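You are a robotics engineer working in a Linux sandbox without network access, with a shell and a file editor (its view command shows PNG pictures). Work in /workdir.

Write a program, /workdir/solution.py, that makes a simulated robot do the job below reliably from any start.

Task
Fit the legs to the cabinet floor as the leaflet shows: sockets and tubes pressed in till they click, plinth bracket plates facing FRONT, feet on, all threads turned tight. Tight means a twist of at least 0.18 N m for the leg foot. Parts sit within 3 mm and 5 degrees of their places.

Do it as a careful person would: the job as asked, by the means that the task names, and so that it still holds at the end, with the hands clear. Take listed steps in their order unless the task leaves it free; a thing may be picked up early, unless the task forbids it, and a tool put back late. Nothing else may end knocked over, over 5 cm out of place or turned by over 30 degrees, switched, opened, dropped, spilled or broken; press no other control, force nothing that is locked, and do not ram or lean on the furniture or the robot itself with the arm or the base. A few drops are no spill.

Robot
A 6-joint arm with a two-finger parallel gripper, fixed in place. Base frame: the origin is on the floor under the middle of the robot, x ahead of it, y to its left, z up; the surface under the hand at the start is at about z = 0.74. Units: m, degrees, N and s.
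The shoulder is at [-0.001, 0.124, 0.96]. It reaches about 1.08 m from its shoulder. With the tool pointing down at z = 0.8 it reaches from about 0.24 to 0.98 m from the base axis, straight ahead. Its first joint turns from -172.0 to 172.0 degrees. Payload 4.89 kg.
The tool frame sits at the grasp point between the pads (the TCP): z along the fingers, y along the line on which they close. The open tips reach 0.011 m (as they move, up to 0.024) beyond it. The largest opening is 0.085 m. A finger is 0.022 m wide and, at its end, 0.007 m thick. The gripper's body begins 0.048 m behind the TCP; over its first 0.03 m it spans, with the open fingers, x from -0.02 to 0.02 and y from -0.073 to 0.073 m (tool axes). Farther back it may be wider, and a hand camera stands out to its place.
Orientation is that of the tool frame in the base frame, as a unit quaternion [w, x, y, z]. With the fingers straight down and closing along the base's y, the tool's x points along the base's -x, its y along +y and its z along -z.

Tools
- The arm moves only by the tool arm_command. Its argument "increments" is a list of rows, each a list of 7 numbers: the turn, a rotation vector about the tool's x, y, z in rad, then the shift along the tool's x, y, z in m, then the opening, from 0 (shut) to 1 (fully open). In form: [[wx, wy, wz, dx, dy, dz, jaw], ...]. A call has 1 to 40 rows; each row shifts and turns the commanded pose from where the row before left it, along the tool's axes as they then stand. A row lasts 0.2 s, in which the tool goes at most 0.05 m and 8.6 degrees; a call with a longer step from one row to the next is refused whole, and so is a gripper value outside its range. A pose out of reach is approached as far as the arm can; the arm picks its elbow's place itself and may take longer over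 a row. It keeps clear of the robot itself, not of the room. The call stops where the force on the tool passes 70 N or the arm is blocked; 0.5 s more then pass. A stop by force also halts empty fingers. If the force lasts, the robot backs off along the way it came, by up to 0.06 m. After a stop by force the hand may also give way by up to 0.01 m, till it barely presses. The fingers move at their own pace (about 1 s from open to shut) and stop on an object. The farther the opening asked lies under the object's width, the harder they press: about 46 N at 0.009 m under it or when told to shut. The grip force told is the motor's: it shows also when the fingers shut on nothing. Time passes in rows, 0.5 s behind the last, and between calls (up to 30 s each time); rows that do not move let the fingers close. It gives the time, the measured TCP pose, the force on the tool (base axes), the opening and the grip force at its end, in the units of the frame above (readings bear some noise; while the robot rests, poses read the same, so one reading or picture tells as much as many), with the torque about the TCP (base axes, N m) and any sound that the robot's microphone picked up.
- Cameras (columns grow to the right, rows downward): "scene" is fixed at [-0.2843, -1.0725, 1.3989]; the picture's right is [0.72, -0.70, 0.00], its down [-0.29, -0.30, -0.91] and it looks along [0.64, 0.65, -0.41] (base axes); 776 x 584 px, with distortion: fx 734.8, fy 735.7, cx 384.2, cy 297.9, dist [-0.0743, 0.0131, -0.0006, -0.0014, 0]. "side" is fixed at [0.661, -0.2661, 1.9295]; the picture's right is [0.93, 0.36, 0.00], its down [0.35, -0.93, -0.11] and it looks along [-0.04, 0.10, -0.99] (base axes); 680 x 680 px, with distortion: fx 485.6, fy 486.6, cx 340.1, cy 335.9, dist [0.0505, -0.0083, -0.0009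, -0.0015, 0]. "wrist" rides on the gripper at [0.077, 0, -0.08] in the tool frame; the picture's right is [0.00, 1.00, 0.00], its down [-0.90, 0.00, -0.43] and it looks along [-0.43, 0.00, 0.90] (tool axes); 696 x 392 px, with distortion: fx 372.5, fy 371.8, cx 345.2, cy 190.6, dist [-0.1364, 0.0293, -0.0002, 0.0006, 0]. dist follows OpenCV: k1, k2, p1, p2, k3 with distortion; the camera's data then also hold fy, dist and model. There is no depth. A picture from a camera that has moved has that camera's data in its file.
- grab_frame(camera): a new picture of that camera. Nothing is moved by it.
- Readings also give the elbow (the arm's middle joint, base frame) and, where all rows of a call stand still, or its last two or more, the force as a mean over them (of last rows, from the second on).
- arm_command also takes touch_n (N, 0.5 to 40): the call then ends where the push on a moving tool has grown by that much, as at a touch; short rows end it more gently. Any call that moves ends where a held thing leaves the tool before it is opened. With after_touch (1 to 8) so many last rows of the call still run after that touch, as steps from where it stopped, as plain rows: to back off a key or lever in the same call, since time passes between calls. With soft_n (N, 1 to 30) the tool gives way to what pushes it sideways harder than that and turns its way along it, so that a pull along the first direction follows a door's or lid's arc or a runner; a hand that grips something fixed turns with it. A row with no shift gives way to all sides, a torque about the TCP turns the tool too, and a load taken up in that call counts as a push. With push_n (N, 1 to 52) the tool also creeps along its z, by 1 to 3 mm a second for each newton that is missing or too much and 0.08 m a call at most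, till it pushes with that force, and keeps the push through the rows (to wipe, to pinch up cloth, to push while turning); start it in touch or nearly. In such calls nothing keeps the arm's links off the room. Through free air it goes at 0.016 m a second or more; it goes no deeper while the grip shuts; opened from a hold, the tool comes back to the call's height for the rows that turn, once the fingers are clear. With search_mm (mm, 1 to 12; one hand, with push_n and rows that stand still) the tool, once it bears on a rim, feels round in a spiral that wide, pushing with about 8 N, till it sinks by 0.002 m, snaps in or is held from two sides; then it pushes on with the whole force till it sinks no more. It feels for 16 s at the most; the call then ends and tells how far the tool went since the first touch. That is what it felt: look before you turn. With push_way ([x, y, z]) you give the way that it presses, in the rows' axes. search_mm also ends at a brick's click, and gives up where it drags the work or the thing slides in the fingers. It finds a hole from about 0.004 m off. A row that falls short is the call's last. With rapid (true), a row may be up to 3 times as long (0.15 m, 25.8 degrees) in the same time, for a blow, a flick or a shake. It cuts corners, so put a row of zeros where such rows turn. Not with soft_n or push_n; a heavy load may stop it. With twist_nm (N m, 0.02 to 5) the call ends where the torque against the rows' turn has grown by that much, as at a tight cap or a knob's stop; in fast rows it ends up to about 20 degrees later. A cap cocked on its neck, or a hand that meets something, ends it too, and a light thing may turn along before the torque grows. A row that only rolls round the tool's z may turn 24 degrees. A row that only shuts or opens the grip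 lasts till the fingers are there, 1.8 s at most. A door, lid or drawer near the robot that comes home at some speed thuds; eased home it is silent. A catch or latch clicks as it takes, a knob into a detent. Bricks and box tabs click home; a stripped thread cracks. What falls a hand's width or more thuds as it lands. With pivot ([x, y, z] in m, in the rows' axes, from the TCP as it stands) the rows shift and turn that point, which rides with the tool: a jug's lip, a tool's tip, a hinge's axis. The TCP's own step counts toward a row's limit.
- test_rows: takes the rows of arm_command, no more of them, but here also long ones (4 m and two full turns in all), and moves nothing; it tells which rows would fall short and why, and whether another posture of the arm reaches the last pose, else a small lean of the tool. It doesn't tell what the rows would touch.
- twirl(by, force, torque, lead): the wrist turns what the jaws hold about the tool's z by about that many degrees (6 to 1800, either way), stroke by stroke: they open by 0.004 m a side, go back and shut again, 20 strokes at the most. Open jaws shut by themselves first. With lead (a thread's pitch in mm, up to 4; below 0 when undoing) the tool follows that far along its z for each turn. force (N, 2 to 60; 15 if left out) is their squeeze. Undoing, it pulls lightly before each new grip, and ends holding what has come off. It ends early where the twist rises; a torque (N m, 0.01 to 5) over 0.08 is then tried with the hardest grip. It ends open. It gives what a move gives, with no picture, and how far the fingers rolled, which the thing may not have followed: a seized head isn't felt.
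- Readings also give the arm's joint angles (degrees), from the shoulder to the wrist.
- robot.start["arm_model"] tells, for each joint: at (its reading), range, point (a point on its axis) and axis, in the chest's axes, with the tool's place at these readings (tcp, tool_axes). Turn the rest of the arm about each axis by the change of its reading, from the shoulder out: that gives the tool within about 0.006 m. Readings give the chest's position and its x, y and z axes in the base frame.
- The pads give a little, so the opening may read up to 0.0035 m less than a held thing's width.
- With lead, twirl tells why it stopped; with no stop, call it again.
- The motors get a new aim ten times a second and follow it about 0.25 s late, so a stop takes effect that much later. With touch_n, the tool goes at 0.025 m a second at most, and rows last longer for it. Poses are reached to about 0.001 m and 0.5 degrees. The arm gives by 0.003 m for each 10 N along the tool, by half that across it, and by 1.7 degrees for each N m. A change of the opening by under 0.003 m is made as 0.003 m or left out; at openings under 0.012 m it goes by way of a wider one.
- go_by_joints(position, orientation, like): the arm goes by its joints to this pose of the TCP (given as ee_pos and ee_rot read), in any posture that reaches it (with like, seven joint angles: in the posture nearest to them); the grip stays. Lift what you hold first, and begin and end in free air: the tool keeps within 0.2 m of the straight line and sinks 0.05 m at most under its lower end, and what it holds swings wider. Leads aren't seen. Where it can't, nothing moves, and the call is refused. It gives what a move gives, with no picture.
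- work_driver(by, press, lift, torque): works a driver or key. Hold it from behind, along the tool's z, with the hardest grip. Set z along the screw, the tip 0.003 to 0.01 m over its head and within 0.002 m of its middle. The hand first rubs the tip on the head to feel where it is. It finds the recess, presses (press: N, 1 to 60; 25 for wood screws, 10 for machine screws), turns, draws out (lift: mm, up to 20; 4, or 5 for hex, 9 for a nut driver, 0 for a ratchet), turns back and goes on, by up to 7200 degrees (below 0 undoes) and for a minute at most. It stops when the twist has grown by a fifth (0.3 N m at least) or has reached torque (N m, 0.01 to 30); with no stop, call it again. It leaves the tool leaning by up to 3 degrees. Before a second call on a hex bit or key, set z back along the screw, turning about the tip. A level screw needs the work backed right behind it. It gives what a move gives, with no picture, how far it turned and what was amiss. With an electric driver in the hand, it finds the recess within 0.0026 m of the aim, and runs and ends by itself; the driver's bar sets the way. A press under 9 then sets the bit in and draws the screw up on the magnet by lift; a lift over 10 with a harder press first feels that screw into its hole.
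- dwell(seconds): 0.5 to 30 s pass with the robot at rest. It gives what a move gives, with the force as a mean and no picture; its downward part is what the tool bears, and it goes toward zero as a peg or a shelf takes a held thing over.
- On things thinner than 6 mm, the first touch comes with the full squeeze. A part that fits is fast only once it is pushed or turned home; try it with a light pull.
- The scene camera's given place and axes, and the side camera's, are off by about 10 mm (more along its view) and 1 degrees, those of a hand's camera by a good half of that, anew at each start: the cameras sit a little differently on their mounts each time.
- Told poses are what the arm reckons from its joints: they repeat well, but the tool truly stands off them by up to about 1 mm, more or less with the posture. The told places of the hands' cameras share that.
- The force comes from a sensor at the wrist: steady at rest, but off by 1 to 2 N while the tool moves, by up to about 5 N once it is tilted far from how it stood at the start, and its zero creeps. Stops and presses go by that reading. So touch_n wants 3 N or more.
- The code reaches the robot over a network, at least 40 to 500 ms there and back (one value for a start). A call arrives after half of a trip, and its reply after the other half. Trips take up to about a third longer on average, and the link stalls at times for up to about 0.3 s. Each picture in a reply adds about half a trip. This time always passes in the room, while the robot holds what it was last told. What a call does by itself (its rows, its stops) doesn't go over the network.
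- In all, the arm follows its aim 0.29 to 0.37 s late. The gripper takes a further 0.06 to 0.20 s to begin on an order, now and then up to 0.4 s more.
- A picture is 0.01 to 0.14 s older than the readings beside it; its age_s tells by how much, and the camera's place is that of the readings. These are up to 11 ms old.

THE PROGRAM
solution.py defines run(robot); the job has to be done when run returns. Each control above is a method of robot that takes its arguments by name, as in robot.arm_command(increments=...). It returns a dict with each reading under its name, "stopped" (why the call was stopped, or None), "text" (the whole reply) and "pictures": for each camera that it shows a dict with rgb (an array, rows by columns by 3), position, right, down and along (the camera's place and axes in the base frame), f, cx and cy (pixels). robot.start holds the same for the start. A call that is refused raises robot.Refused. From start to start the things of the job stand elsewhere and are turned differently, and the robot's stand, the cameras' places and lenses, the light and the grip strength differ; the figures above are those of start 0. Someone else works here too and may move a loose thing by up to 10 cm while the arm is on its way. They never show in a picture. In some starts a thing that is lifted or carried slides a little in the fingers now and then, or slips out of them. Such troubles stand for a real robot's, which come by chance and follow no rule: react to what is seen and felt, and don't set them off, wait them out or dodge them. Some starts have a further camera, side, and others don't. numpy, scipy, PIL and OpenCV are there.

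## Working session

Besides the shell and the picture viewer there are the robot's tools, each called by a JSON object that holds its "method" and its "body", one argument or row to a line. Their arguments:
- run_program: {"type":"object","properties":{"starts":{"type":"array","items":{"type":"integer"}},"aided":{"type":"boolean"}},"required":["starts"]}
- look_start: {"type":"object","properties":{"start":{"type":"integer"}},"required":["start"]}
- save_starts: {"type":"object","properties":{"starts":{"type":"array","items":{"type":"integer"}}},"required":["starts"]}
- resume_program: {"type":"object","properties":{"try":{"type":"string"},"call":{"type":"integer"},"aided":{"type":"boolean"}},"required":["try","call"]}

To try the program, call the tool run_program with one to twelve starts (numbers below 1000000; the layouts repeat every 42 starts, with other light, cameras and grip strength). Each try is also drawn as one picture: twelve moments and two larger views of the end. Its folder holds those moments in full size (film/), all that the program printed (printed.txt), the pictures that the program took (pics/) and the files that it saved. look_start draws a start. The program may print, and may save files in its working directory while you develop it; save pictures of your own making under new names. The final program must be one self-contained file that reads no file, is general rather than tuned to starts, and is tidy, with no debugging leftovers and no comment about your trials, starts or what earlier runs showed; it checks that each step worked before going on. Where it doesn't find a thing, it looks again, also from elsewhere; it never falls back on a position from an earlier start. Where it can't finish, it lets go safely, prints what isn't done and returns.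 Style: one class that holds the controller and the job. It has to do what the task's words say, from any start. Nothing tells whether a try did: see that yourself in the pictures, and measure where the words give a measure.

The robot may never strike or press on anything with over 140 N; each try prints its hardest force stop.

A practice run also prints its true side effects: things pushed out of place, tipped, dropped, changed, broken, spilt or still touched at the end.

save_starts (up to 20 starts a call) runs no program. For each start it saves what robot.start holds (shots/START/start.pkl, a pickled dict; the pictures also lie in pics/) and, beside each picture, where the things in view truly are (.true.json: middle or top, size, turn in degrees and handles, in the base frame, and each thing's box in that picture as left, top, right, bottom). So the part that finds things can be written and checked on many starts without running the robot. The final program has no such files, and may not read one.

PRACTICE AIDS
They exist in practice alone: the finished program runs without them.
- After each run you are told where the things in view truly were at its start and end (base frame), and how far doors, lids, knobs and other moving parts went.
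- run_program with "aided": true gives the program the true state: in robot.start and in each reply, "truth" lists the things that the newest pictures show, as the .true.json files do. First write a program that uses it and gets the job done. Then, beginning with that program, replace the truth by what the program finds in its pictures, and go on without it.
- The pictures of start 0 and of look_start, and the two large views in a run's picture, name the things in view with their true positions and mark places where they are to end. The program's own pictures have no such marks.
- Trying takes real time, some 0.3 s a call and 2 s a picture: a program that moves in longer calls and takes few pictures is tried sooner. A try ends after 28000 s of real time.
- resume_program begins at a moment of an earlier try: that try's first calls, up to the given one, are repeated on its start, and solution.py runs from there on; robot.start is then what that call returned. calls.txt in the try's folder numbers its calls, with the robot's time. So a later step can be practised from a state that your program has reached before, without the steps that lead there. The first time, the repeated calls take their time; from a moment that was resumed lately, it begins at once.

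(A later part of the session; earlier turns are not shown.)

```bash
cd /workdir && cat dev/src/30_move* dev/src/60_handle*
```

```text
class LegFitter:
    """The controller and the job. A step that goes wrong raises RuntimeError and is tried anew."""

    def __init__(self, robot):
        self.robot, self.state = robot, robot.start
        self.jaw, self.heard = FULL_OPEN, ""
        self.cast, self.mount = np.ones(3, np.float32), np.eye(4)
        self.bench = self.floor = None
        self.leaflet, self.loose, self.fitted = [], [], []
        self.held, self.offered, self.unsure = None, set(), False

    # ------------------------------------------------------------------------------ moving

    @property
    def tool(self):
        w, x, y, z = self.state["ee_rot"]
        return motion([*self.state["ee_pos"], *Rotation.from_quat([x, y, z, w]).as_rotvec()])

    def command(self, rows, **options):
        """Runs the rows and tells whether they ran to their end."""
        rows = [[*map(float, row), float(self.jaw / FULL_OPEN)] for row in rows]
        self.state = self.robot.arm_command(increments=rows, **options)
        self.heard += str(self.state.get("heard", ""))
        if self.held and self.state["opening"] < self.held.width - 0.007:
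            raise RuntimeError(f"the {self.held.kind} slipped out of the grip")
        if any(word in (self.state["stopped"] or "") for word in ("limit", "blocked")):
            raise RuntimeError("the hand ran into something")
        return not self.state["stopped"]

    def follow(self, poses, **options):
        """Takes the tool through the poses and tells whether it got through."""
        way = [self.tool]
        for pose in poses:
            way += line(way[-1], pose, 0.049, 8.5)
        rows = [np.concatenate(difference(start, end)) for start, end in zip(way, way[1:])]
        return all(self.command(rows[first:first + 40], **options) for first in range(0, len(rows), 40))

    def move(self, pose, step=0.02, within=0.003):
        """Goes straight to the pose through free air, and corrects what is left over."""
        for _ in range(3):
            if gap(self.tool, pose) < within and twist(self.tool, pose) < 500 * within:
                return
            self.follow(line(self.tool, pose, step) + [pose] * 2)
        if gap(self.tool, pose) > 0.005 or twist(self.tool, pose) > 3:
            raise RuntimeError("the arm did not reach its aim")

    def feel(self, pose, force=5):
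        """Goes slowly toward the pose and tells whether the hand met something."""
        return not self.follow(line(self.tool, pose, 0.004), touch_n=force)

    def bear_down(self, forces):
        """Loads the arm's spring to each force in turn, giving way to the side to keep the push straight."""
        for force in forces:
            step = (np.subtract(self.state["wrist_force"], [0, 0, force]) * GIVE) @ self.tool[:3, :3]
            count = int(abs(step[2]) / 0.001) + 1
            self.command([[0, 0, 0, *step / count]] * count + [[0] * 6])

    def set_jaw(self, opening):
        if abs(min(opening, FULL_OPEN) - self.jaw) > 0.001:
            self.jaw = min(opening, FULL_OPEN)
            self.command(np.zeros((1, 6)))

    def obstacles(self, but=None):
        parts = [part for part in self.loose + self.fitted if part is not but]
        return placed(FIXTURES + WALLS, self.bench) + self.leaflet + solids_of(parts)

    def surroundings(self):
        return gathered(self.obstacles() + placed([TOP], self.bench))

    @staticmethod
    def room(things, tips, poses, spare=0.0):
        """The least clearance of arm, hand and tips over the poses; -1 if one is out of reach."""
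        angles = [joints(pose, spare) for pose in poses]
        if any(q is None for q in angles) or np.abs(np.diff(angles, axis=0)).max(initial=0) > 2:
            return -1.0
        least = 1.0
        for pose, q in zip(poses, angles):
            least = min(least, clearance(things, tips, pose))
            if least < -0.004:
                break
            least = min(least, clearance(things, HAND_BALLS, pose), clearance(things, arm_balls(q)))
        return least

    def route(self, goal):
        """A clear way to the goal, up, across and down, or None."""
        things, tips = self.surroundings(), finger_balls(round(self.state["opening"], 3))
        if self.held:
            tips = np.vstack([tips, balls(skin(solids_of([self.held]), 0.008), 0)])

        def climb(pose, level):
            rise = max(0, level - apply(pose, tips[:, :3])[:, 2].min())
            needed = min(self.room(things, tips, [pose]), 0.008) - 0.002
            for pull in np.arange(0, 0.2, 0.02):
                way = line(pose, shift(*pull * inward(pose[:3, 3])[:2], rise) @ pose, 0.025)
                if joints(way[-1], 0.04) is not None and self.room(things, tips, way) > max(needed, -0.004):
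                    return way
            return None

        direct = line(self.tool, goal, 0.01, 5)
        if len(direct) < 6 and self.room(things, tips, direct) > 0.003:
            return direct
        for level in TABLE + np.array([0.12, 0.16, 0.2, 0.25, 0.31, 0.38]):
            up, down = climb(self.tool, level), climb(goal, level)
            if up and down:
                across = swing(joints(up[-1]), joints(down[-1]))
                if self.room(things, tips, across) > 0.015:
                    return up + across + down[-2::-1] + [goal]
        return None

    def travel(self, goal):
        for _ in range(2):
            way = self.route(goal)
            if way is None:
                raise RuntimeError("there is no clear way for the arm")
            if self.follow(way + [goal] * 2):
                return self.move(goal)
        raise RuntimeError("the arm was stopped on its way")

    # ---------------------------------------------------------------------------- handling

    def searches(self):
        """Ever wider looks for a part, one after each yield."""
        if not self.unsure:
            yield
        yield self.sweep()
        for x, y in product((0.24, -0.22, 0), (0.42, -0.42, 0)):
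            yield self.look_around(self.bench @ shift(x, y))

    def take(self, kind, place):
        """Picks up a loose part of the kind."""
        for _ in range(6):
            grasp = next(filter(None, (self.plan_fetch(kind, place) for _ in self.searches())), None)
            if grasp is None:
                raise RuntimeError(f"no {kind} was found that the hand can take")
            part = grasp.part
            self.set_jaw(min(self.jaw, grasp.opening))
            self.travel(part.pose @ grasp.reach @ shift(z=-STAND_OFF))
            self.set_jaw(grasp.opening)
            if self.confirm(part):
                part.misses += 1
                self.pinch(part.pose @ grasp.reach, grasp.width)
                self.loose = [other for other in self.loose if other is not part]
                self.held = Record(kind=kind, pose=inverse(grasp.grip), width=grasp.width)
                return self.move(shift(z=LIFT) @ self.tool, 0.008)
            part.weight = 0
            self.look_around(part.pose)
        raise RuntimeError(f"the {kind} is never where it was seen")

    def pinch(self, tool, width):
        """Takes the open hand to the pose and shuts it on something of that width."""
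        opening = self.jaw
        if self.feel(tool, 6) and gap(self.tool, tool) > 0.003:
            self.move(tool @ shift(z=-STAND_OFF))
            raise RuntimeError("the fingers met something on their way to a part")
        self.set_jaw(0)
        if abs(self.state["opening"] + 0.001 - width) > 0.004:
            self.command(np.zeros((3, 6)))
        if abs(self.state["opening"] + 0.001 - width) > 0.004:
            self.set_jaw(opening)
            self.move(tool @ shift(z=-STAND_OFF))
            raise RuntimeError("the fingers missed the part")

    def let_go(self, back=0.05):
        self.held = None
        self.set_jaw(self.state["opening"] + RELEASE + 0.001)
        self.move(self.tool @ shift(z=-back), 0.01)

    def hover(self, place):
        """Holds the part over a place (floor frame); gives the tool pose that sets it there, or None."""
        held = self.held
        for measured in range(5):
            setting = self.setting(held.kind, inverse(held.pose), held.width, self.floor @ place, self.surroundings())
            if setting is None:
                return None
            aim = setting.pose @ inverse(held.pose)
            above = shift(z=PARTS[held.kind].entry + HOVER) @ aim
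            if measured and gap(self.tool, above) < 0.005 and twist(self.tool, above) < 5:
                self.move(above, within=0.002)
                return aim
            self.travel(above)
            view = self.photo()
            self.measure_held(view)
            self.track_floor(view)
        raise RuntimeError(f"the {held.kind} keeps shifting in the fingers")

    def insert(self, leg):
        """Sets the held part loosely into its place; tells whether its grip allowed that."""
        kind = self.held.kind
        model = PARTS[kind]
        for _ in range(3):
            aim = self.hover(shift(*HOLES[leg], model.seat + model.loose))
            if aim is None:
                return False
            self.offered.add((kind, leg))
            self.heard = ""
            stuck = aim[2, 3] + (model.entry - model.loose) / 3
            for force in (5, 8, 14):
                if self.tool[2, 3] > aim[2, 3] + 0.0015:
                    self.feel(shift(z=-0.002) @ aim, force)
            if self.tool[2, 3] > stuck:
                self.command(np.zeros((2, 6)), push_n=12, search_mm=4, push_way=(-self.tool[2, :3]).tolist())
            if self.tool[2, 3] < stuck:
                self.let_go()
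                return True
            self.move(shift(z=HOVER) @ self.tool)
        return False

    def lay_by(self):
        """Puts the held part down on a clear spot, to be taken anew."""
        for place in self.lay_bys(self.held.kind):
            aim = self.hover(inverse(self.floor) @ place)
            if aim is not None:
                self.feel(shift(z=-0.001) @ aim, 4)
                self.let_go()
                return self.look_around(place)
        raise RuntimeError(f"the {self.held.kind} cannot be put down as it is held")

    def empty_hand(self):
        """Sets down whatever is still in the fingers, by touch, and opens them."""
        if self.held and self.state["opening"] > 0.002:
            self.held.width = 0
            spot = self.lay_bys(self.held.kind)[0]
            self.travel(self.upright(shift(*spot[:2, 3], TABLE + 0.14)))
            self.feel(shift(z=-0.14) @ self.tool, 4)
        if self.jaw == 0:
            self.let_go()
```

```bash
cd /workdir && cat dev/src/70_job* dev/src/80_run* dev/src/90_debug*
```

```text
    # ----------------------------------------------------------------------------- the job

    @staticmethod
    def upright(place, roll=0):
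        """The tool pointing straight down at the place, with the last joint at about roll."""
        x, y, _ = place[:3, 3] - SHOULDER
        pan = np.degrees(np.arctan2(y, x) - np.arcsin(SIDE_STEP / np.hypot(x, y)))
        return shift(*place[:3, 3]) @ turn("z", pan) @ DOWN @ turn("z", roll)

    def entered(self, part, leg):
        """Whether the part stands in its place on the leg, home or not."""
        off = inverse(self.seat(part.kind, leg)) @ part.pose
        return np.hypot(*off[:2, 3]) < 0.005 and abs(off[2, 3]) < PARTS[part.kind].entry - 0.003 and lean(off) < 12

    def inspect(self, kind, leg):
        """Looks at the leg; gives its part of that kind if it stands there, else None."""
        model = PARTS[kind]
        part = Record(kind=kind, pose=self.seat(kind, leg) @ shift(z=model.loose), leg=leg)
        self.fitted = [other for other in self.fitted if (other.kind, other.leg) != (kind, leg)] + [part]
        if kind == "bracket":
            target = np.r_[HOLES[leg], FLOOR[2] + model.seat]
            views = [view for spin in (-40, 40)
                     for view in self.look(target + apply(turn("z", spin), (-0.13, 0, 0.2)), target, spin)]
            starts = [shift(z=z) @ turn("z", yaw) for z in (0, 0.02, 0.04, 0.06) for yaw in ANY_TURN]
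        else:
            self.travel(self.upright(part.pose @ shift(z=model.top + 0.06)))
            views = [self.photo()]
            starts = [shift(z=z) for z in np.arange(0, model.entry - 0.003, 0.006)]
        for view in views:
            self.track_floor(view)
        share = 0
        for start in starts:
            if share < 0.9:
                found = self.fit(model, self.seat(kind, leg) @ start, views, (0.002, 0.002, 0.003, 2, 2, 15))
                part.pose, share = max(found, (part.pose, share), key=lambda option: option[1])
        part.pose = self.right_way_round(kind, part.pose, views)
        if self.entered(part, leg) and share > 0.5 and any((self.shows(view, part) or 0) > 0.65 for view in views):
            return part
        self.fitted.pop()
        self.look_around(part.pose)
        for part in self.loose:
            if part.kind == kind and self.entered(part, leg):
                self.loose, part.leg = [other for other in self.loose if other is not part], leg
                self.fitted.append(part)
                return part
        self.offered.discard((kind, leg))
        self.unsure = True
        return None

    def bring(self, kind, leg):
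        """Sees to it that a part of the kind stands on the leg, and gives it."""
        for _ in range(5):
            part = (kind, leg) in self.offered and self.inspect(kind, leg)
            if part:
                return part
            self.take(kind, self.seat(kind, leg) @ shift(z=PARTS[kind].loose))
            if not self.insert(leg):
                self.lay_by()
        raise RuntimeError(f"the {kind} does not go into its place")

    def press_in(self, kind, leg):
        """Presses a socket home by its flange, or a tube with the palm."""
        part = self.bring(kind, leg)
        _, width, _, _ = PARTS[kind].holds[0]
        reach = tip_reach(width) - 0.0035 if kind == "socket" else PARTS[kind].top - PALM
        home = self.upright(self.seat(kind, leg) @ shift(z=reach))
        self.set_jaw(0.062)
        if kind == "socket":
            self.pinch(self.upright(part.pose @ shift(z=reach + 0.001)), width)
        else:
            self.move(shift(z=0.025) @ home, 0.01)
            self.feel(shift(z=-0.005) @ home, 4)
        self.bear_down((14, 23, 32, 41, 50, 54))
        height = self.tool[2, 3] - home[2, 3]
        self.bear_down((20, 3))
        self.let_go(0.09)
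        part.pose = self.seat(kind, leg)
        if not ("snap" in self.heard or "click" in self.heard) or height > 0.003:
            raise RuntimeError(f"the {kind} did not click home")

    def fit_bracket(self, leg):
        """Has a bracket on the leg with its plate facing FRONT."""
        for _ in range(4):
            part = self.bring("bracket", leg)
            seat = self.seat("bracket", leg)
            error = wrapped(heading(part.pose) - heading(seat))
            if abs(error) < 3 and part.pose[2, 3] < seat[2, 3] + 0.0025:
                return
            start = shift(z=max(0, part.pose[2, 3] - seat[2, 3])) @ seat
            stages = [start @ turn("z", error - step) for step in np.linspace(0, np.clip(error, -90, 90), 16)]
            part.pose, things = stages[0], gathered(self.obstacles(part))

            def admit(grip, width):
                room = self.room(things, finger_balls(width + RELEASE), [stage @ grip for stage in stages[::3]], 0.07)
                return 3 * (width < 0.05) if room > 0.001 else None

            grasp = self.best_grasp(part, seat, admit)
            if grasp is None:
                break
            self.travel(part.pose @ grasp.reach @ shift(z=-STAND_OFF))
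            self.set_jaw(grasp.opening)
            self.pinch(part.pose @ grasp.reach, grasp.width)
            self.follow([stage @ inverse(part.pose) @ self.tool for stage in stages])
            if start[2, 3] > seat[2, 3] + 0.002:
                self.feel(seat @ inverse(start) @ self.tool, 10)
            self.let_go()
        raise RuntimeError("the bracket cannot be turned to face FRONT")

    def twisted(self, rows, **options):
        """Runs turning rows and tells whether they ended at the torque asked for."""
        return not self.command(rows, **options) and "torque" in self.state["stopped"]

    def screw_on(self, leg):
        """Sets a foot on the leg and turns it down until it meets the tube."""
        part, seat = self.bring("foot", leg), self.seat("foot", leg)
        _, width, _, _ = PARTS["foot"].holds[0]
        for _ in range(10):
            self.set_jaw(width + 0.016)
            grip = self.upright(shift(z=part.pose[2, 3] - seat[2, 3] + 0.026) @ seat, -160)
            self.travel(shift(z=0.03) @ grip)
            self.pinch(grip, width)
            stopped = self.twisted([[0, 0, np.radians(8), 0, 0, PITCH * 8 / 360]] * 40, twist_nm=0.08, push_n=10)
            self.let_go(0.03)
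            part = self.inspect("foot", leg)
            if not part:
                raise RuntimeError("the foot is off its leg")
            if stopped and part.pose[2, 3] < seat[2, 3] + 0.0035:
                return
        raise RuntimeError("the foot does not run down its thread")

    def tighten(self, leg):
        """Turns the foot tight with the fingertips, bearing down so that the socket does not turn along."""
        for _ in range(4):
            home = self.upright(self.seat("foot", leg) @ shift(z=PARTS["foot"].top + tip_reach(TIP_SPREAD)), -30)
            self.travel(shift(z=0.015) @ home)
            self.set_jaw(TIP_SPREAD)
            idle, torques = self.state["moment"][2], [0, 0, 0]
            if not self.feel(shift(z=-0.005) @ home, 4):
                raise RuntimeError("the fingertips did not find the foot")
            self.bear_down((16, 32, 48, 50))
            while len(torques) < 30 and torques[-1] < FIRM and min(torques[-4:]) < TIGHT:
                rows = [[0, 0, np.radians(1.5), 0, 0, 0]] * 2 + [[0] * 6] * 3
                stopped = self.twisted(rows, twist_nm=FIRM + 0.1 - torques[-1])
                torques.append(FIRM if stopped else self.state["moment"][2] - idle)
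            height = self.tool[2, 3] - home[2, 3]
            self.bear_down((3,))
            self.move(shift(z=0.03) @ self.tool)
            if torques[-1] > TIGHT and abs(height) < 0.003:
                return
        raise RuntimeError("the foot does not come tight")

    def attempt(self, name, step, *details):
        """Tries a step until it is done, a few times at most; tells whether it is."""
        for _ in range(6):
            try:
                self.empty_hand()
                step(*details)
                return True
            except (RuntimeError, self.robot.Refused) as trouble:
                print(f"{name}: {trouble}")
                self.unsure = True
        return False

    def withdraw(self):
        if self.bench is not None:
            self.travel(self.upright(self.bench @ shift(-0.2, 0, 0.35)))
        self.set_jaw(FULL_OPEN)

    def run(self):
        legs = dict(enumerate(("rear left", "rear right", "front left", "front right")))
        steps = [("finding the floor", self.find_bench)]
        steps += [(f"{legs[leg]} {kind}", self.press_in, kind, leg) for kind in ("socket", "tube") for leg in legs]
        steps += [(f"{legs[leg]} bracket", self.fit_bracket, leg) for leg in FRONT_LEGS]
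        steps += [(f"{legs[leg]} foot", self.screw_on, leg) for leg in legs]
        steps += [(f"tightening the {legs[leg]} foot", self.tighten, leg) for leg in legs]
        steps += [(f"checking the {legs[leg]} bracket", self.fit_bracket, leg) for leg in FRONT_LEGS]
        while steps and self.attempt(*steps[0]):
            steps.pop(0)
        self.attempt("withdrawing", self.withdraw)
        print("Not done: " + ", ".join(step[0] for step in steps) if steps else "All four legs are fitted.")


def run(robot):
    LegFitter(robot).run()


import time, pickle, traceback
class Spy:
    def __init__(s, robot):
        s.r, s.start, s.Refused, s.truth, s.n, s.pics, s.calls = robot, robot.start, robot.Refused, [], 0, [], 0
        s.log = open('log.txt', 'w'); s.br = {}
    def say(s, *a): print(*a, file=s.log, flush=True)
    def note(s, o):
        s.truth = o.get('truth', s.truth); s.calls += 1
        for t in s.truth:
            if 'bracket' in t['name'] and abs(t['centre'][2] - .794) < .002:
                c = np.array(t['centre'][:2]); k = next((k for k in s.br if np.hypot(*(c - k)) < .05), tuple(c))
                if abs(wrapped(t['yaw'] - s.br.get(k, 999))) > 4: s.say('BRACKET', s.calls, t['centre'], s.br.get(k), '->', t['yaw']); s.br[k] = t['yaw']
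    def arm_command(s, **k):
        o = s.r.arm_command(**k); s.note(o)
        s.say('   .', s.calls, 't%.0f' % o['clock'], len(k['increments']), {a: np.round(b, 2).tolist() for a, b in k.items() if a != 'increments'} or '', o['ee_pos'], 'F', o['wrist_force'], 'M', o['moment'], 'o', o['opening'], o['finger_force'], o.get('heard', ''), (o['stopped'] or '')[:70], 'REACH' if 'reach' in o['text'] else '')
        return o
    def grab_frame(s, camera):
        o = s.r.grab_frame(camera=camera); s.note(o)
        return o
mm = lambda v: (np.asarray(v) * 1e3).round(1).tolist()
class Debug(LegFitter):
    def err(s, kind, pose):
        T = [t for t in s.robot.truth if kind in t['name']]
        if not T: return ''
        c = pose[:3, 3] - (.0055 * pose[:3, 0] if kind == 'bracket' else 0) - [0, 0, .009 * (kind == 'floor')]
        t = min(T, key=lambda t: np.linalg.norm(c - t['centre']))
        return 'ERR %s tilt %.0f/%s' % (mm(c - t['centre']), lean(pose), t['tilt']) + (' yaw %.1f' % wrapped(heading(pose) - t['yaw'] - 90) if kind in ('bracket', 'floor') else '')
    def photo(s):
        s.view = super().photo(); s.view.call = s.robot.calls; return s.view
    def shot(s, tag, view=None):
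        view = view or s.view
        im = (255 * (view.rgb[:, :, ::-1].clip(0, 255) / 255) ** .7).astype(np.uint8).copy()
        items = [(solids_of([p]), (0, 255, 0)) for p in s.loose] + [(solids_of([p]), (255, 255, 0)) for p in s.fitted] + [(s.leaflet[:1], (0, 0, 255)), (placed(FLOOR_TOP.solids, s.floor), (255, 0, 0))]
        if s.held: items.append((placed(solids_of([s.held]), s.tool), (0, 0, 255)))
        for solids, col in items:
            if apply(inverse(view.pose), solids[0].pose[:3, 3])[2] < .04: continue
            for u in project(view, outline(view, solids)[0]).round().astype(int):
                if 0 <= u[0] < im.shape[1] and 0 <= u[1] < im.shape[0]: im[u[1], u[0]] = col
        cv2.imwrite('d%04d_%s.jpg' % (view.call, tag), im, [1, 93])
    def calibrate(s, views):
        ok = super().calibrate(views); s.robot.say('calib', ok, mm(s.mount[:3, 3]), s.err('floor', s.bench @ shift(z=.018))); return ok
    def take_stock(s, views):
        t = time.time(); super().take_stock(views)
        s.robot.say('stock', len(views), len(s.leaflet), '%.0fs' % (time.time() - t), ' '.join('%s%d(%d,%d)%d' % (p.kind[0], lean(p.pose), *(apply(inverse(s.bench), p.pose[:3, 3])[:2] * 1e3), p.weight) for p in sorted(s.loose, key=lambda p: p.kind)))
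        for v in views: s.shot('stock', v)
    def plan_fetch(s, kind, place):
        t = time.time(); g = super().plan_fetch(kind, place)
        s.robot.say('plan', kind, '%.0fs' % (time.time() - t), g and 'lean %d cost %.1f tilt %d/%d free %.1f w%d o%d' % (lean(g.part.pose), g.cost, 180 - lean(g.part.pose @ g.reach), 180 - lean(g.grip), g.free * 1e3, g.width * 1e3, g.opening * 1e3))
        if not g: s.dump('noplan')
        return g
    def confirm(s, part):
        old = part.pose; ok = super().confirm(part); s.shot('confirm')
        s.robot.say('confirm', ok, mm(part.pose[:3, 3] - old[:3, 3]), '%.0f' % twist(old, part.pose), 'shows %.2f' % (s.shows(s.view, part) or -1), s.err(part.kind, part.pose)); return ok
    def fit(s, *a, **k):
        r = super().fit(*a, **k); s.shares = (getattr(s, 'shares', []) + [round(float(r[1]), 2)])[-30:]; return r
    def measure_held(s, view):
        old = s.held.pose; s.shares = []
        try: super().measure_held(view)
        finally:
            s.shot('held'); s.robot.say('held', s.held.kind, mm(s.held.pose[:3, 3] - old[:3, 3]), '%.1f' % twist(old, s.held.pose), s.shares, 'like %.2f' % s.likeness(Record(kind=s.held.kind, pose=s.tool @ s.held.pose), view)[1].mean(), s.err(s.held.kind, s.tool @ s.held.pose))
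    def track_floor(s, view):
        super().track_floor(view); d = inverse(s.bench) @ s.floor
        s.robot.say('floor', mm(d[:2, 3]), '%.2f' % heading(d), s.shares[-1], s.err('floor', s.floor))
    def inspect(s, kind, leg):
        s.shares = []; p = super().inspect(kind, leg); s.shot('inspect'); d = p and inverse(s.seat(kind, leg)) @ p.pose
        s.robot.say('inspect', kind, leg, max(s.shares[1:], default=0), p and '%s lean %.1f yaw %.1f shows %.2f %s' % (mm(d[:3, 3]), lean(d), heading(d), s.shows(s.view, p) or 0, s.err(kind, p.pose)), s.yaws(leg) if kind == 'foot' else ''); return p
    def yaws(s, leg):
        return [(t['name'][4:8], t['centre'][2], t['yaw'], t['tilt']) for t in s.robot.truth if np.hypot(*(s.seat('foot', leg)[:2, 3] - t['centre'][:2])) < .015]
    def tighten(s, leg):
        super().tighten(leg); s.robot.say('tight', s.yaws(leg))
    def dump(s, tag):
        d = {k: v for k, v in vars(s).items() if k not in ('robot', 'view', 'state', 'skip')}
        for k in ('loose', 'fitted'): d[k] = [Record(**{**vars(p), 'views': []}) for p in d[k]]
        pickle.dump(d, open('s%04d_%s.pkl' % (s.robot.calls, tag), 'wb'))
    def attempt(s, name, step, *a):
        if s.skip:
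            if name != s.skip: return True
            s.skip = None
        s.robot.say('=====', name, 'call', s.robot.calls); s.name = name; s.dump('step')
        def logged(*a):
            try: step(*a)
            except Exception as e:
                s.robot.say('TROUBLE', e, [f.name for f in traceback.extract_tb(e.__traceback__)][1:]); raise
        return super().attempt(name, logged, *a)
RESUME = None
def run(robot):
    t = time.time(); d = Debug(Spy(robot)); d.skip = None
    if RESUME:
        import base64; vars(d).update(pickle.loads(base64.b64decode(RESUME))); d.skip = d.name
    d.run(); print('real %d s, clock %d, calls %d' % (time.time() - t, d.state['clock'], d.robot.calls))
```

```bash
cd /workdir && cat dev/src/40_see*
```

```text
    # ------------------------------------------------------------------------------ seeing

    def prepare(self, picture, mount):
        """The picture with its camera, and with maps of how much each pixel looks like a part."""
        told = shift(*picture["position"])
        told[:3, :3] = np.transpose([picture["right"], picture["down"], picture["along"]])
        rgb = cv2.GaussianBlur(picture["rgb"].astype(np.float32), (0, 0), 0.7) / self.cast
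        warmth = np.log((rgb[..., 0] + 12) / (rgb[..., 2] + 12))
        wood = (warmth > 0.2) & (warmth < 0.6)
        red, green, blue = cv2.split(rgb / np.median(rgb[..., 1][wood] if wood.mean() > 0.02 else 0.75 * rgb))
        neutral = ramp(warmth - 0.25 * ramp(green, 0.6, 0.1), 0.22, 0.10)
        orange = ramp(warmth, 0.6, 0.85) * ramp(red, 0.3, 0.45)
        return Record(
            told=told, pose=told @ mount, rgb=rgb, shade=green, tint=2 * (red - blue),
            focal=np.array([picture["f"], picture.get("fy", picture["f"])]), dist=picture.get("dist", np.zeros(5)),
            centre=np.array([picture["cx"], picture["cy"]]), hidden=np.zeros(green.shape, np.float32),
            colours={"neutral": neutral, "grey": neutral * ramp(green, 1.2, 1.0),
                     "mid": neutral * ramp(green, 1.2, 1.0) * ramp(green, 0.2, 0.4),
                     "dark": neutral * ramp(green, 0.8, 0.55),
                     "white": ramp(warmth, 0.4, 0.2) * ramp(blue / np.percentile(blue, 97), 0.55, 0.75),
                     "orange": np.maximum(orange, binary_fill_holes(orange > 0.6)),
                     "red": ramp(red / (green + 0.02), 1.3, 1.8) * ramp(green / (blue + 0.02), 1.5, 1.3)})

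    def photo(self):
        view = self.prepare(self.robot.grab_frame(camera="wrist")["pictures"]["wrist"], self.mount)
        hand = placed(fingers(self.state["opening"]), view.told @ inverse(CAMERA))
        view.hidden = cover(view, hand, 4).astype(np.float32)
        return view

    @staticmethod
    def spot_floor(view):
        """The bench frame from the white board with its red arrow, or None."""
        cell = 0.005
        x, y = np.mgrid[-0.5:1.3:cell, -1.2:1.2:cell]
        pixels = project(view, np.dstack([x, y, np.full(x.shape, TABLE + FLOOR[2])]))
        white, red = sample(view.colours["white"], pixels, 0.5), sample(view.colours["red"], pixels)
        patch = np.mgrid[-54:55, -54:55, :1].transpose(1, 2, 3, 0)[:, :, 0] * cell
        best, bench = 0.7, None
        for yaw in range(0, 360, 3):
            u, v, _ = apply(turn("z", -yaw), patch).transpose(2, 0, 1)
            beyond = np.maximum(abs(u) - FLOOR[0] / 2, abs(v) - FLOOR[1] / 2)
            rim, around = (beyond > -0.06) & (beyond < -0.005), (beyond > 0.005) & (beyond < 0.04)
            arrow = np.hypot(u + 0.12, v) < 0.02
            score = (cv2.filter2D(white, -1, rim / rim.sum() - around / around.sum())
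                     + np.minimum(cv2.filter2D(red, -1, arrow / arrow.sum()), 0.25))
            if score.max() > best:
                best, bench = score.max(), shift(x.flat[score.argmax()], y.flat[score.argmax()], TABLE) @ turn("z", yaw)
        return bench

    @staticmethod
    def spot_hole(view, near, reach):
        """The middle of the round dark hole in the floor within reach of a point, or None."""
        cell, size = 0.0004, reach + 0.012
        patch = near + np.mgrid[-size:size:cell, -size:size:cell, :1].transpose(1, 2, 3, 0)[:, :, 0]
        shade = sample(view.shade, project(view, patch))
        around = cv2.morphologyEx(cv2.blur(shade, (7, 7)), cv2.MORPH_CLOSE, np.ones((57, 57), np.uint8))
        _, labels, blobs, _ = cv2.connectedComponentsWithStats((shade < 0.78 * around).astype(np.uint8))
        for label, (_, _, width, height, area) in enumerate(blobs):
            if 0.0145 < width * cell < 0.0185 and abs(width - height) <= 3 and 0.73 < area / (width * height) < 0.85:
                return patch[labels == label].mean(0)
        return None

    def calibrate(self, views):
        """Finds the floor's place and how the hand camera sits on its mount from the four holes."""
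        holes = np.c_[HOLES, np.full(4, FLOOR[2])]
        for reach in (0.03, 0.006):
            seen = [(view, hole, self.spot_hole(view, apply(self.bench, hole), reach))
                    for view in views for hole in holes]
            seen = [(view, hole, project(view, spot)) for view, hole, spot in seen if spot is not None]
            if len(seen) < 10:
                return False

            def errors(x):
                bench = self.bench @ motion([*x[6:8], 0, 0, 0, x[8]])
                return np.concatenate([project(view, apply(bench, hole), view.told @ motion(x[:6])) - pixel
                                       for view, hole, pixel in seen] + [x[:6] * 20])

            result = least_squares(errors, np.zeros(9), loss="soft_l1", f_scale=0.5, x_scale=0.001)
            self.mount = motion(result.x[:6])
            self.bench = self.bench @ motion([*result.x[6:8], 0, 0, 0, result.x[8]])
            for view in views:
                view.pose = view.told @ self.mount
        return np.median(np.abs(result.fun)) < 0.7

    @staticmethod
    def coloured(views, points, colour, least=2):
        """How far each point has the colour, over the views (so many at least) that show it."""
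        pixels = [project(view, points) for view in views]
        seen = np.array([sample(view.hidden, at, 1.0) == 0 for view, at in zip(views, pixels)])
        value = np.array([sample(view.colours[colour], at) for view, at in zip(views, pixels)])
        return (value * seen).sum(0) / np.maximum(seen.sum(0), least)

    def spot_leaflet(self, views):
        """The solids of the leaflet on its stand, found by the lower part of its border, or None."""
        def border(inset):
            sides = [(up, side * (0.21 - inset), 0) for up in np.arange(0.01, 0.09, 0.015) for side in (-1, 1)]
            return apply(turn("y", -63), sides + [(inset, y, 0) for y in np.linspace(-0.2, 0.2, 12)])

        places = np.mgrid[0.14:0.32:0.005, -0.25:0.25:0.005, :1].reshape(3, -1).T
        best, found = 0.5, None
        for yaw in range(-24, 25, 2):
            inside, outside = (
                self.coloured(views, apply(self.bench, places[:, None] + apply(turn("z", yaw), border(inset))),
                              "neutral", 1).mean(1) for inset in (0.007, -0.007))
            score = inside - outside
            if score.max() > best:
                best, found = score.max(), self.bench @ shift(*places[score.argmax()]) @ turn("z", yaw)
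        return None if found is None else placed(LEAFLET, found)

    @staticmethod
    def in_sight(view, points, solids):
        """Which points the view shows, hidden neither by the hand nor by solids just before them."""
        probes = np.vstack([points + step * unit(view.pose[:3, 3] - points) for step in (0.004, 0.012, 0.022, 0.035)])
        free = np.min([distance(solid, probes) for solid in solids], axis=0) > 0
        return free.reshape(4, -1).all(0) & (sample(view.hidden, project(view, points), 1.0) == 0)

    def fit(self, model, pose, views, slack, reach=0.006, axes=np.eye(4)):
        """Moves the model onto its outline in the views.

        slack: how far it may shift (m) along and turn (degrees) about the axes. Gives the pose
        and the share of the outline that was found in its place.
        """
        basis = np.kron(np.eye(2), axes[:3, :3]) * np.r_[slack[:3], np.radians(slack[3:])]
        views = [view for view in views if cover(view, placed(model.solids, pose)).any()]
        screens = placed(FIXTURES, self.bench) + solids_of(
            [part for part in self.fitted if PARTS[part.kind] is not model and gap(part.pose, pose) < 0.13])
        x, share = np.zeros(6), 0.0
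        for scale in (1, 0.7, 0.4, 0.2, 0):
            now = nudged(pose, basis @ x)
            steps = [np.eye(4)] + [nudged(pose, basis @ (x + 0.01 * axis)) @ inverse(now) for axis in np.eye(6)]
            rows, total = np.zeros((0, 7)), 0
            for view in views:
                shapes = [model.solids] + [[disc] for disc, _ in facing(model, now, view) if scale < 0.5]
                lines = [outline(view, placed(shape, now)) for shape in shapes]
                points, normals = map(np.vstack, zip(*lines))
                pixels = max(2.5, scale * reach * view.focal[0] / np.linalg.norm(now[:3, 3] - view.pose[:3, 3]))
                edges, found = find_edges(view, points, normals, model.rim, len(lines[0][0]), pixels)
                shown = self.in_sight(view, points, screens)
                errors = [((project(view, apply(step, points)) - edges) * normals).sum(1) for step in steps]
                rows, total = np.vstack([rows, np.transpose(errors)[found & shown]]), total + shown.sum()
            if len(rows) < 12:
                return pose, 0.0
            slopes, change = (rows[:, 1:] - rows[:, :1]) * 100, np.zeros(6)
            for width in (16, 8, 4, 2, 1):
                weighted = slopes.T * 0.25 / (1 + ((rows[:, 0] + slopes @ change) / max(width * scale, 0.7)) ** 2)
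                change = -np.linalg.solve(weighted @ slopes + np.eye(6), weighted @ rows[:, 0] + x)
            x += change
            share = (np.abs(rows[:, 0] + slopes @ change) < 1.5).sum() / total
        return nudged(pose, basis @ x), share

    def fit_loose(self, part, views):
        """Fits a part that lies about, starting also from other headings if its outline is poorly met."""
        pose, share = self.fit(PARTS[part.kind], part.pose, views, LYING_SLACK)
        for yaw in (7, -7) if part.kind == "bracket" or 20 < lean(pose) < 160 else ():
            if 0.3 < share < 0.8:
                other = self.fit(PARTS[part.kind], swivelled(part.pose, yaw), views, LYING_SLACK)
                pose, share = max((pose, share), other, key=lambda found: found[1])
        return pose, share

    def locate(self, part, views):
        """The part's pose, flat on its support if the views allow that, and the outline's share."""
        model = PARTS[part.kind]
        pose, share = self.fit_loose(part, views)
        rest = max(model.rests, key=lambda rest: rest[2, :3] @ pose[2, :3])
        righting = np.cross(pose[:3, :3] @ rest[2, :3], [0, 0, 1])
        levels = TABLE + np.r_[resting_height(part.kind, rest) + np.array([0, FLOOR[2], TRAY_TOP]),
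                               IN_TRAY.get(part.kind, 1) + TRAY_TOP] - pose[2, 3]
        rise = levels[np.abs(levels).argmin()]
        if np.linalg.norm(righting) < 0.2 and abs(rise) < 0.005:
            flat = self.fit(model, nudged(pose, [0, 0, rise, *righting]), views, FLAT_SLACK, 0.004)
            if flat[1] > share - 0.2:
                return flat
        return pose, share

    @staticmethod
    def likeness(part, view):
        """The pixels that the part would cover, and how well each of them suits it (0 to 1)."""
        model = PARTS[part.kind]
        label = paint(np.zeros(view.shade.shape, np.uint8), view, placed(model.solids, part.pose))
        for index, (disc, _) in enumerate(facing(model, part.pose, view)):
            paint(label, view, placed([disc], part.pose), index + 2)
        where = np.flatnonzero((label > 0) & (view.hidden == 0))
        low, high = np.array([model.shade] + [shade for _, shade in model.marks])[label.flat[where] - 1].T
        error = np.maximum(low - view.shade.flat[where], view.shade.flat[where] - high)
        return where, view.colours[model.colour].flat[where] * (1 - 0.6 * ramp(error, 0, 0.15))

    def mean_likeness(self, kind, pose, view):
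        return np.append(self.likeness(Record(kind=kind, pose=pose), view)[1], 0).mean()

    def guesses(self, views):
        """Parts at rough poses in which they could lie on the bench, going by the colours in the views."""
        low, high = corners(TOP)[[0, -1]]
        grid = np.mgrid[low[0]:high[0]:0.005, low[1]:high[1]:0.005, :1]
        cells, shape = grid.reshape(3, -1).T, grid.shape[1:3]
        for solid in FIXTURES:
            cells[distance(solid, cells + [0, 0, 0.001]) < 0, 2] = 2 * solid.half[2]
        cells = apply(self.bench, cells)
        found = [Record(kind=kind, pose=self.bench @ shift(x, y, TRAY_TOP + z))
                 for x, y in TRAY_HOLES for kind, z in IN_TRAY.items()]
        found += [Record(kind=part.kind, pose=part.pose) for part in self.loose]
        for kind, leg in self.offered - {(part.kind, part.leg) for part in self.fitted}:
            perch = self.seat(kind, leg) @ shift(z=PARTS[kind].entry - 0.004)
            found += [Record(kind=kind, pose=perch @ turn("z", yaw) @ turn("y", tilt))
                      for tilt, yaw in [(0, 0), (180, 0), *product((15, 35), ANY_TURN[::4])]]
        for kind, model in PARTS.items():
            inner = np.vstack([apply(s.pose, 0.88 * s.points[::6 if s.round else 1]) for s in model.solids])
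            near = cv2.blur(self.coloured(views, cells + [0, 0, 0.015], model.colour).reshape(shape), (3, 3))
            near = cells[cv2.dilate(near, np.ones((9, 9), np.uint8)).ravel() > 0.7]
            for rest in model.rests:
                spots = near + [0, 0, resting_height(kind, rest)]
                spots = spots[self.coloured(views, spots[:, None] + circle(0.014, 0, 8), model.colour).mean(1) > 0.5]
                yaws = np.array(ANY_TURN if lean(rest) % 180 or kind == "bracket" else [0])
                scores = np.array([self.coloured(views, spots[:, None] + apply(turn("z", yaw) @ rest, inner),
                                                 model.colour).mean(1) for yaw in yaws])
                while scores.max(initial=0) > 0.62:
                    yaw, spot = np.unravel_index(scores.argmax(), scores.shape)
                    found.append(Record(kind=kind, pose=shift(*spots[spot]) @ turn("z", yaws[yaw]) @ rest))
                    alike = np.abs(wrapped(yaws - yaws[yaw])) < 50
                    scores[np.ix_(alike, np.linalg.norm(spots - spots[spot], axis=1) < 0.02)] = 0
        return found

    def bench_only(self, view):
        """The view with the leaflet and all that lies beyond the bench top left out."""
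        tiles = np.mgrid[-1:1:14j, -1:1:20j, 1:2].reshape(3, -1).T * TOP.half
        grid = project(view, apply(self.bench @ TOP.pose, tiles)).reshape(14, 20, 2).clip(-9999, 9999)
        top = np.zeros(view.hidden.shape, np.uint8)
        for i, j in product(range(13), range(19)):
            cv2.fillConvexPoly(top, grid[[i, i + 1, i + 1, i], [j, j, j + 1, j + 1]].astype(np.int32), 1)
        beyond = (cv2.erode(top, np.ones((7, 7), np.uint8)) == 0) | cover(view, self.leaflet, 5)
        return Record(**{**vars(view), "hidden": np.maximum(view.hidden, beyond)})

    def find_parts(self, views):
        """The loose parts that best explain the views, taken one by one."""
        views = [self.bench_only(view) for view in views]
        explained = [cover(view, solids_of(self.fitted), 2) for view in views]
        guesses = self.guesses(views)
        for guess in guesses:
            guess.pixels, guess.share = [self.likeness(guess, view) for view in views], None

        def gain(guess):
            """The newly explained area, in square millimetres a view, less for a poor outline."""
            total, shown = 0.0, []
            for view, done, (where, suits) in zip(views, explained, guess.pixels):
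                area = (1000 * apply(inverse(view.pose), guess.pose[:3, 3])[2] / view.focal[0]) ** 2
                worth = (suits - 0.6) / 0.4
                total += area * np.where(done.flat[where], np.minimum(worth, 0) / 4, worth).sum()
                shown.append(area * len(where))
            return total / max(1.5, sum(shown) / max(*shown, 1.0)) * (1 if guess.share is None else guess.share ** 2)

        found = []
        while guesses:
            gains = [gain(guess) for guess in guesses]
            guesses = [guesses[i] for i in np.argsort(gains)[::-1] if gains[i] > -200]
            rough = [guess for guess in guesses if gap(guess.pose, guesses[0].pose) < 0.035][:10]
            rough = [guess for guess in rough if guess.share is None]
            for guess in rough:
                guess.pose, guess.share = self.fit_loose(guess, views)
                guess.pixels = [self.likeness(guess, view) for view in views]
            if guesses and not rough:
                best = guesses.pop(0)
                if gain(best) > 300 and best.share > 0.5:
                    found.append(Record(kind=best.kind, pose=best.pose, views=views, weight=gain(best),
                                        misses=0, leg=None))
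                    explained = [done | cover(view, solids_of([best]), 2) for view, done in zip(views, explained)]
                    guesses = [guess for guess in guesses if gap(guess.pose, best.pose) > 0.028]
        for part in found:
            part.pose = self.right_way_round(part.kind, self.locate(part, views)[0], views)
        return found

    def right_way_round(self, kind, pose, views, doubt=0.0):
        """The pose, reversed if the views show a tube's open, ringed end on the other side."""
        if kind != "tube":
            return pose
        reverse, lead = pose @ turn("y", 180), 0.0
        for view in views:
            if abs(unit(view.pose[:3, 3] - pose[:3, 3]) @ pose[:3, 2]) < 0.75:
                lead += self.ring_lead(pose, view)
            else:
                lead += self.mean_likeness(kind, pose, view) - self.mean_likeness(kind, reverse, view)
        return reverse if lead < -doubt else pose

    @staticmethod
    def ring_lead(pose, view):
        """How much plainer the two rings show at the tube's top than at its other end."""
        rim, eye = circle(0.017, 0, 72), apply(inverse(pose), view.pose[:3, 3])
        near_side = rim[rim[:, :2] @ eye[:2] > 0.012 * np.hypot(*eye[:2])]
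        bands = np.outer([1, -1], np.arange(0.031, 0.0455, 0.0004))[..., None, None] * [0, 0, 1] + near_side
        pixels = project(view, apply(pose, bands))
        if sample(view.hidden, pixels, 1.0).any():
            return 0.0
        shade = np.log(sample(view.shade, pixels).mean(2) + 0.05)
        level = np.minimum(np.maximum.accumulate(shade, 1), np.maximum.accumulate(shade[:, ::-1], 1)[:, ::-1])
        return (level - shade).mean(1) @ [1, -1]

    def shows(self, view, part):
        """How well the view agrees with the part lying where it is thought to, or None if hidden."""
        where, suits = self.likeness(part, view)
        nearer = [other for other in self.loose + self.fitted
                  if gap(other.pose, view.pose) < gap(part.pose, view.pose) - 0.001]
        suits = suits[~cover(view, solids_of(nearer) + self.leaflet).flat[where]]
        return suits.mean() if len(suits) * (gap(view.pose, part.pose) / view.focal[0]) ** 2 > 0.0006 else None
```

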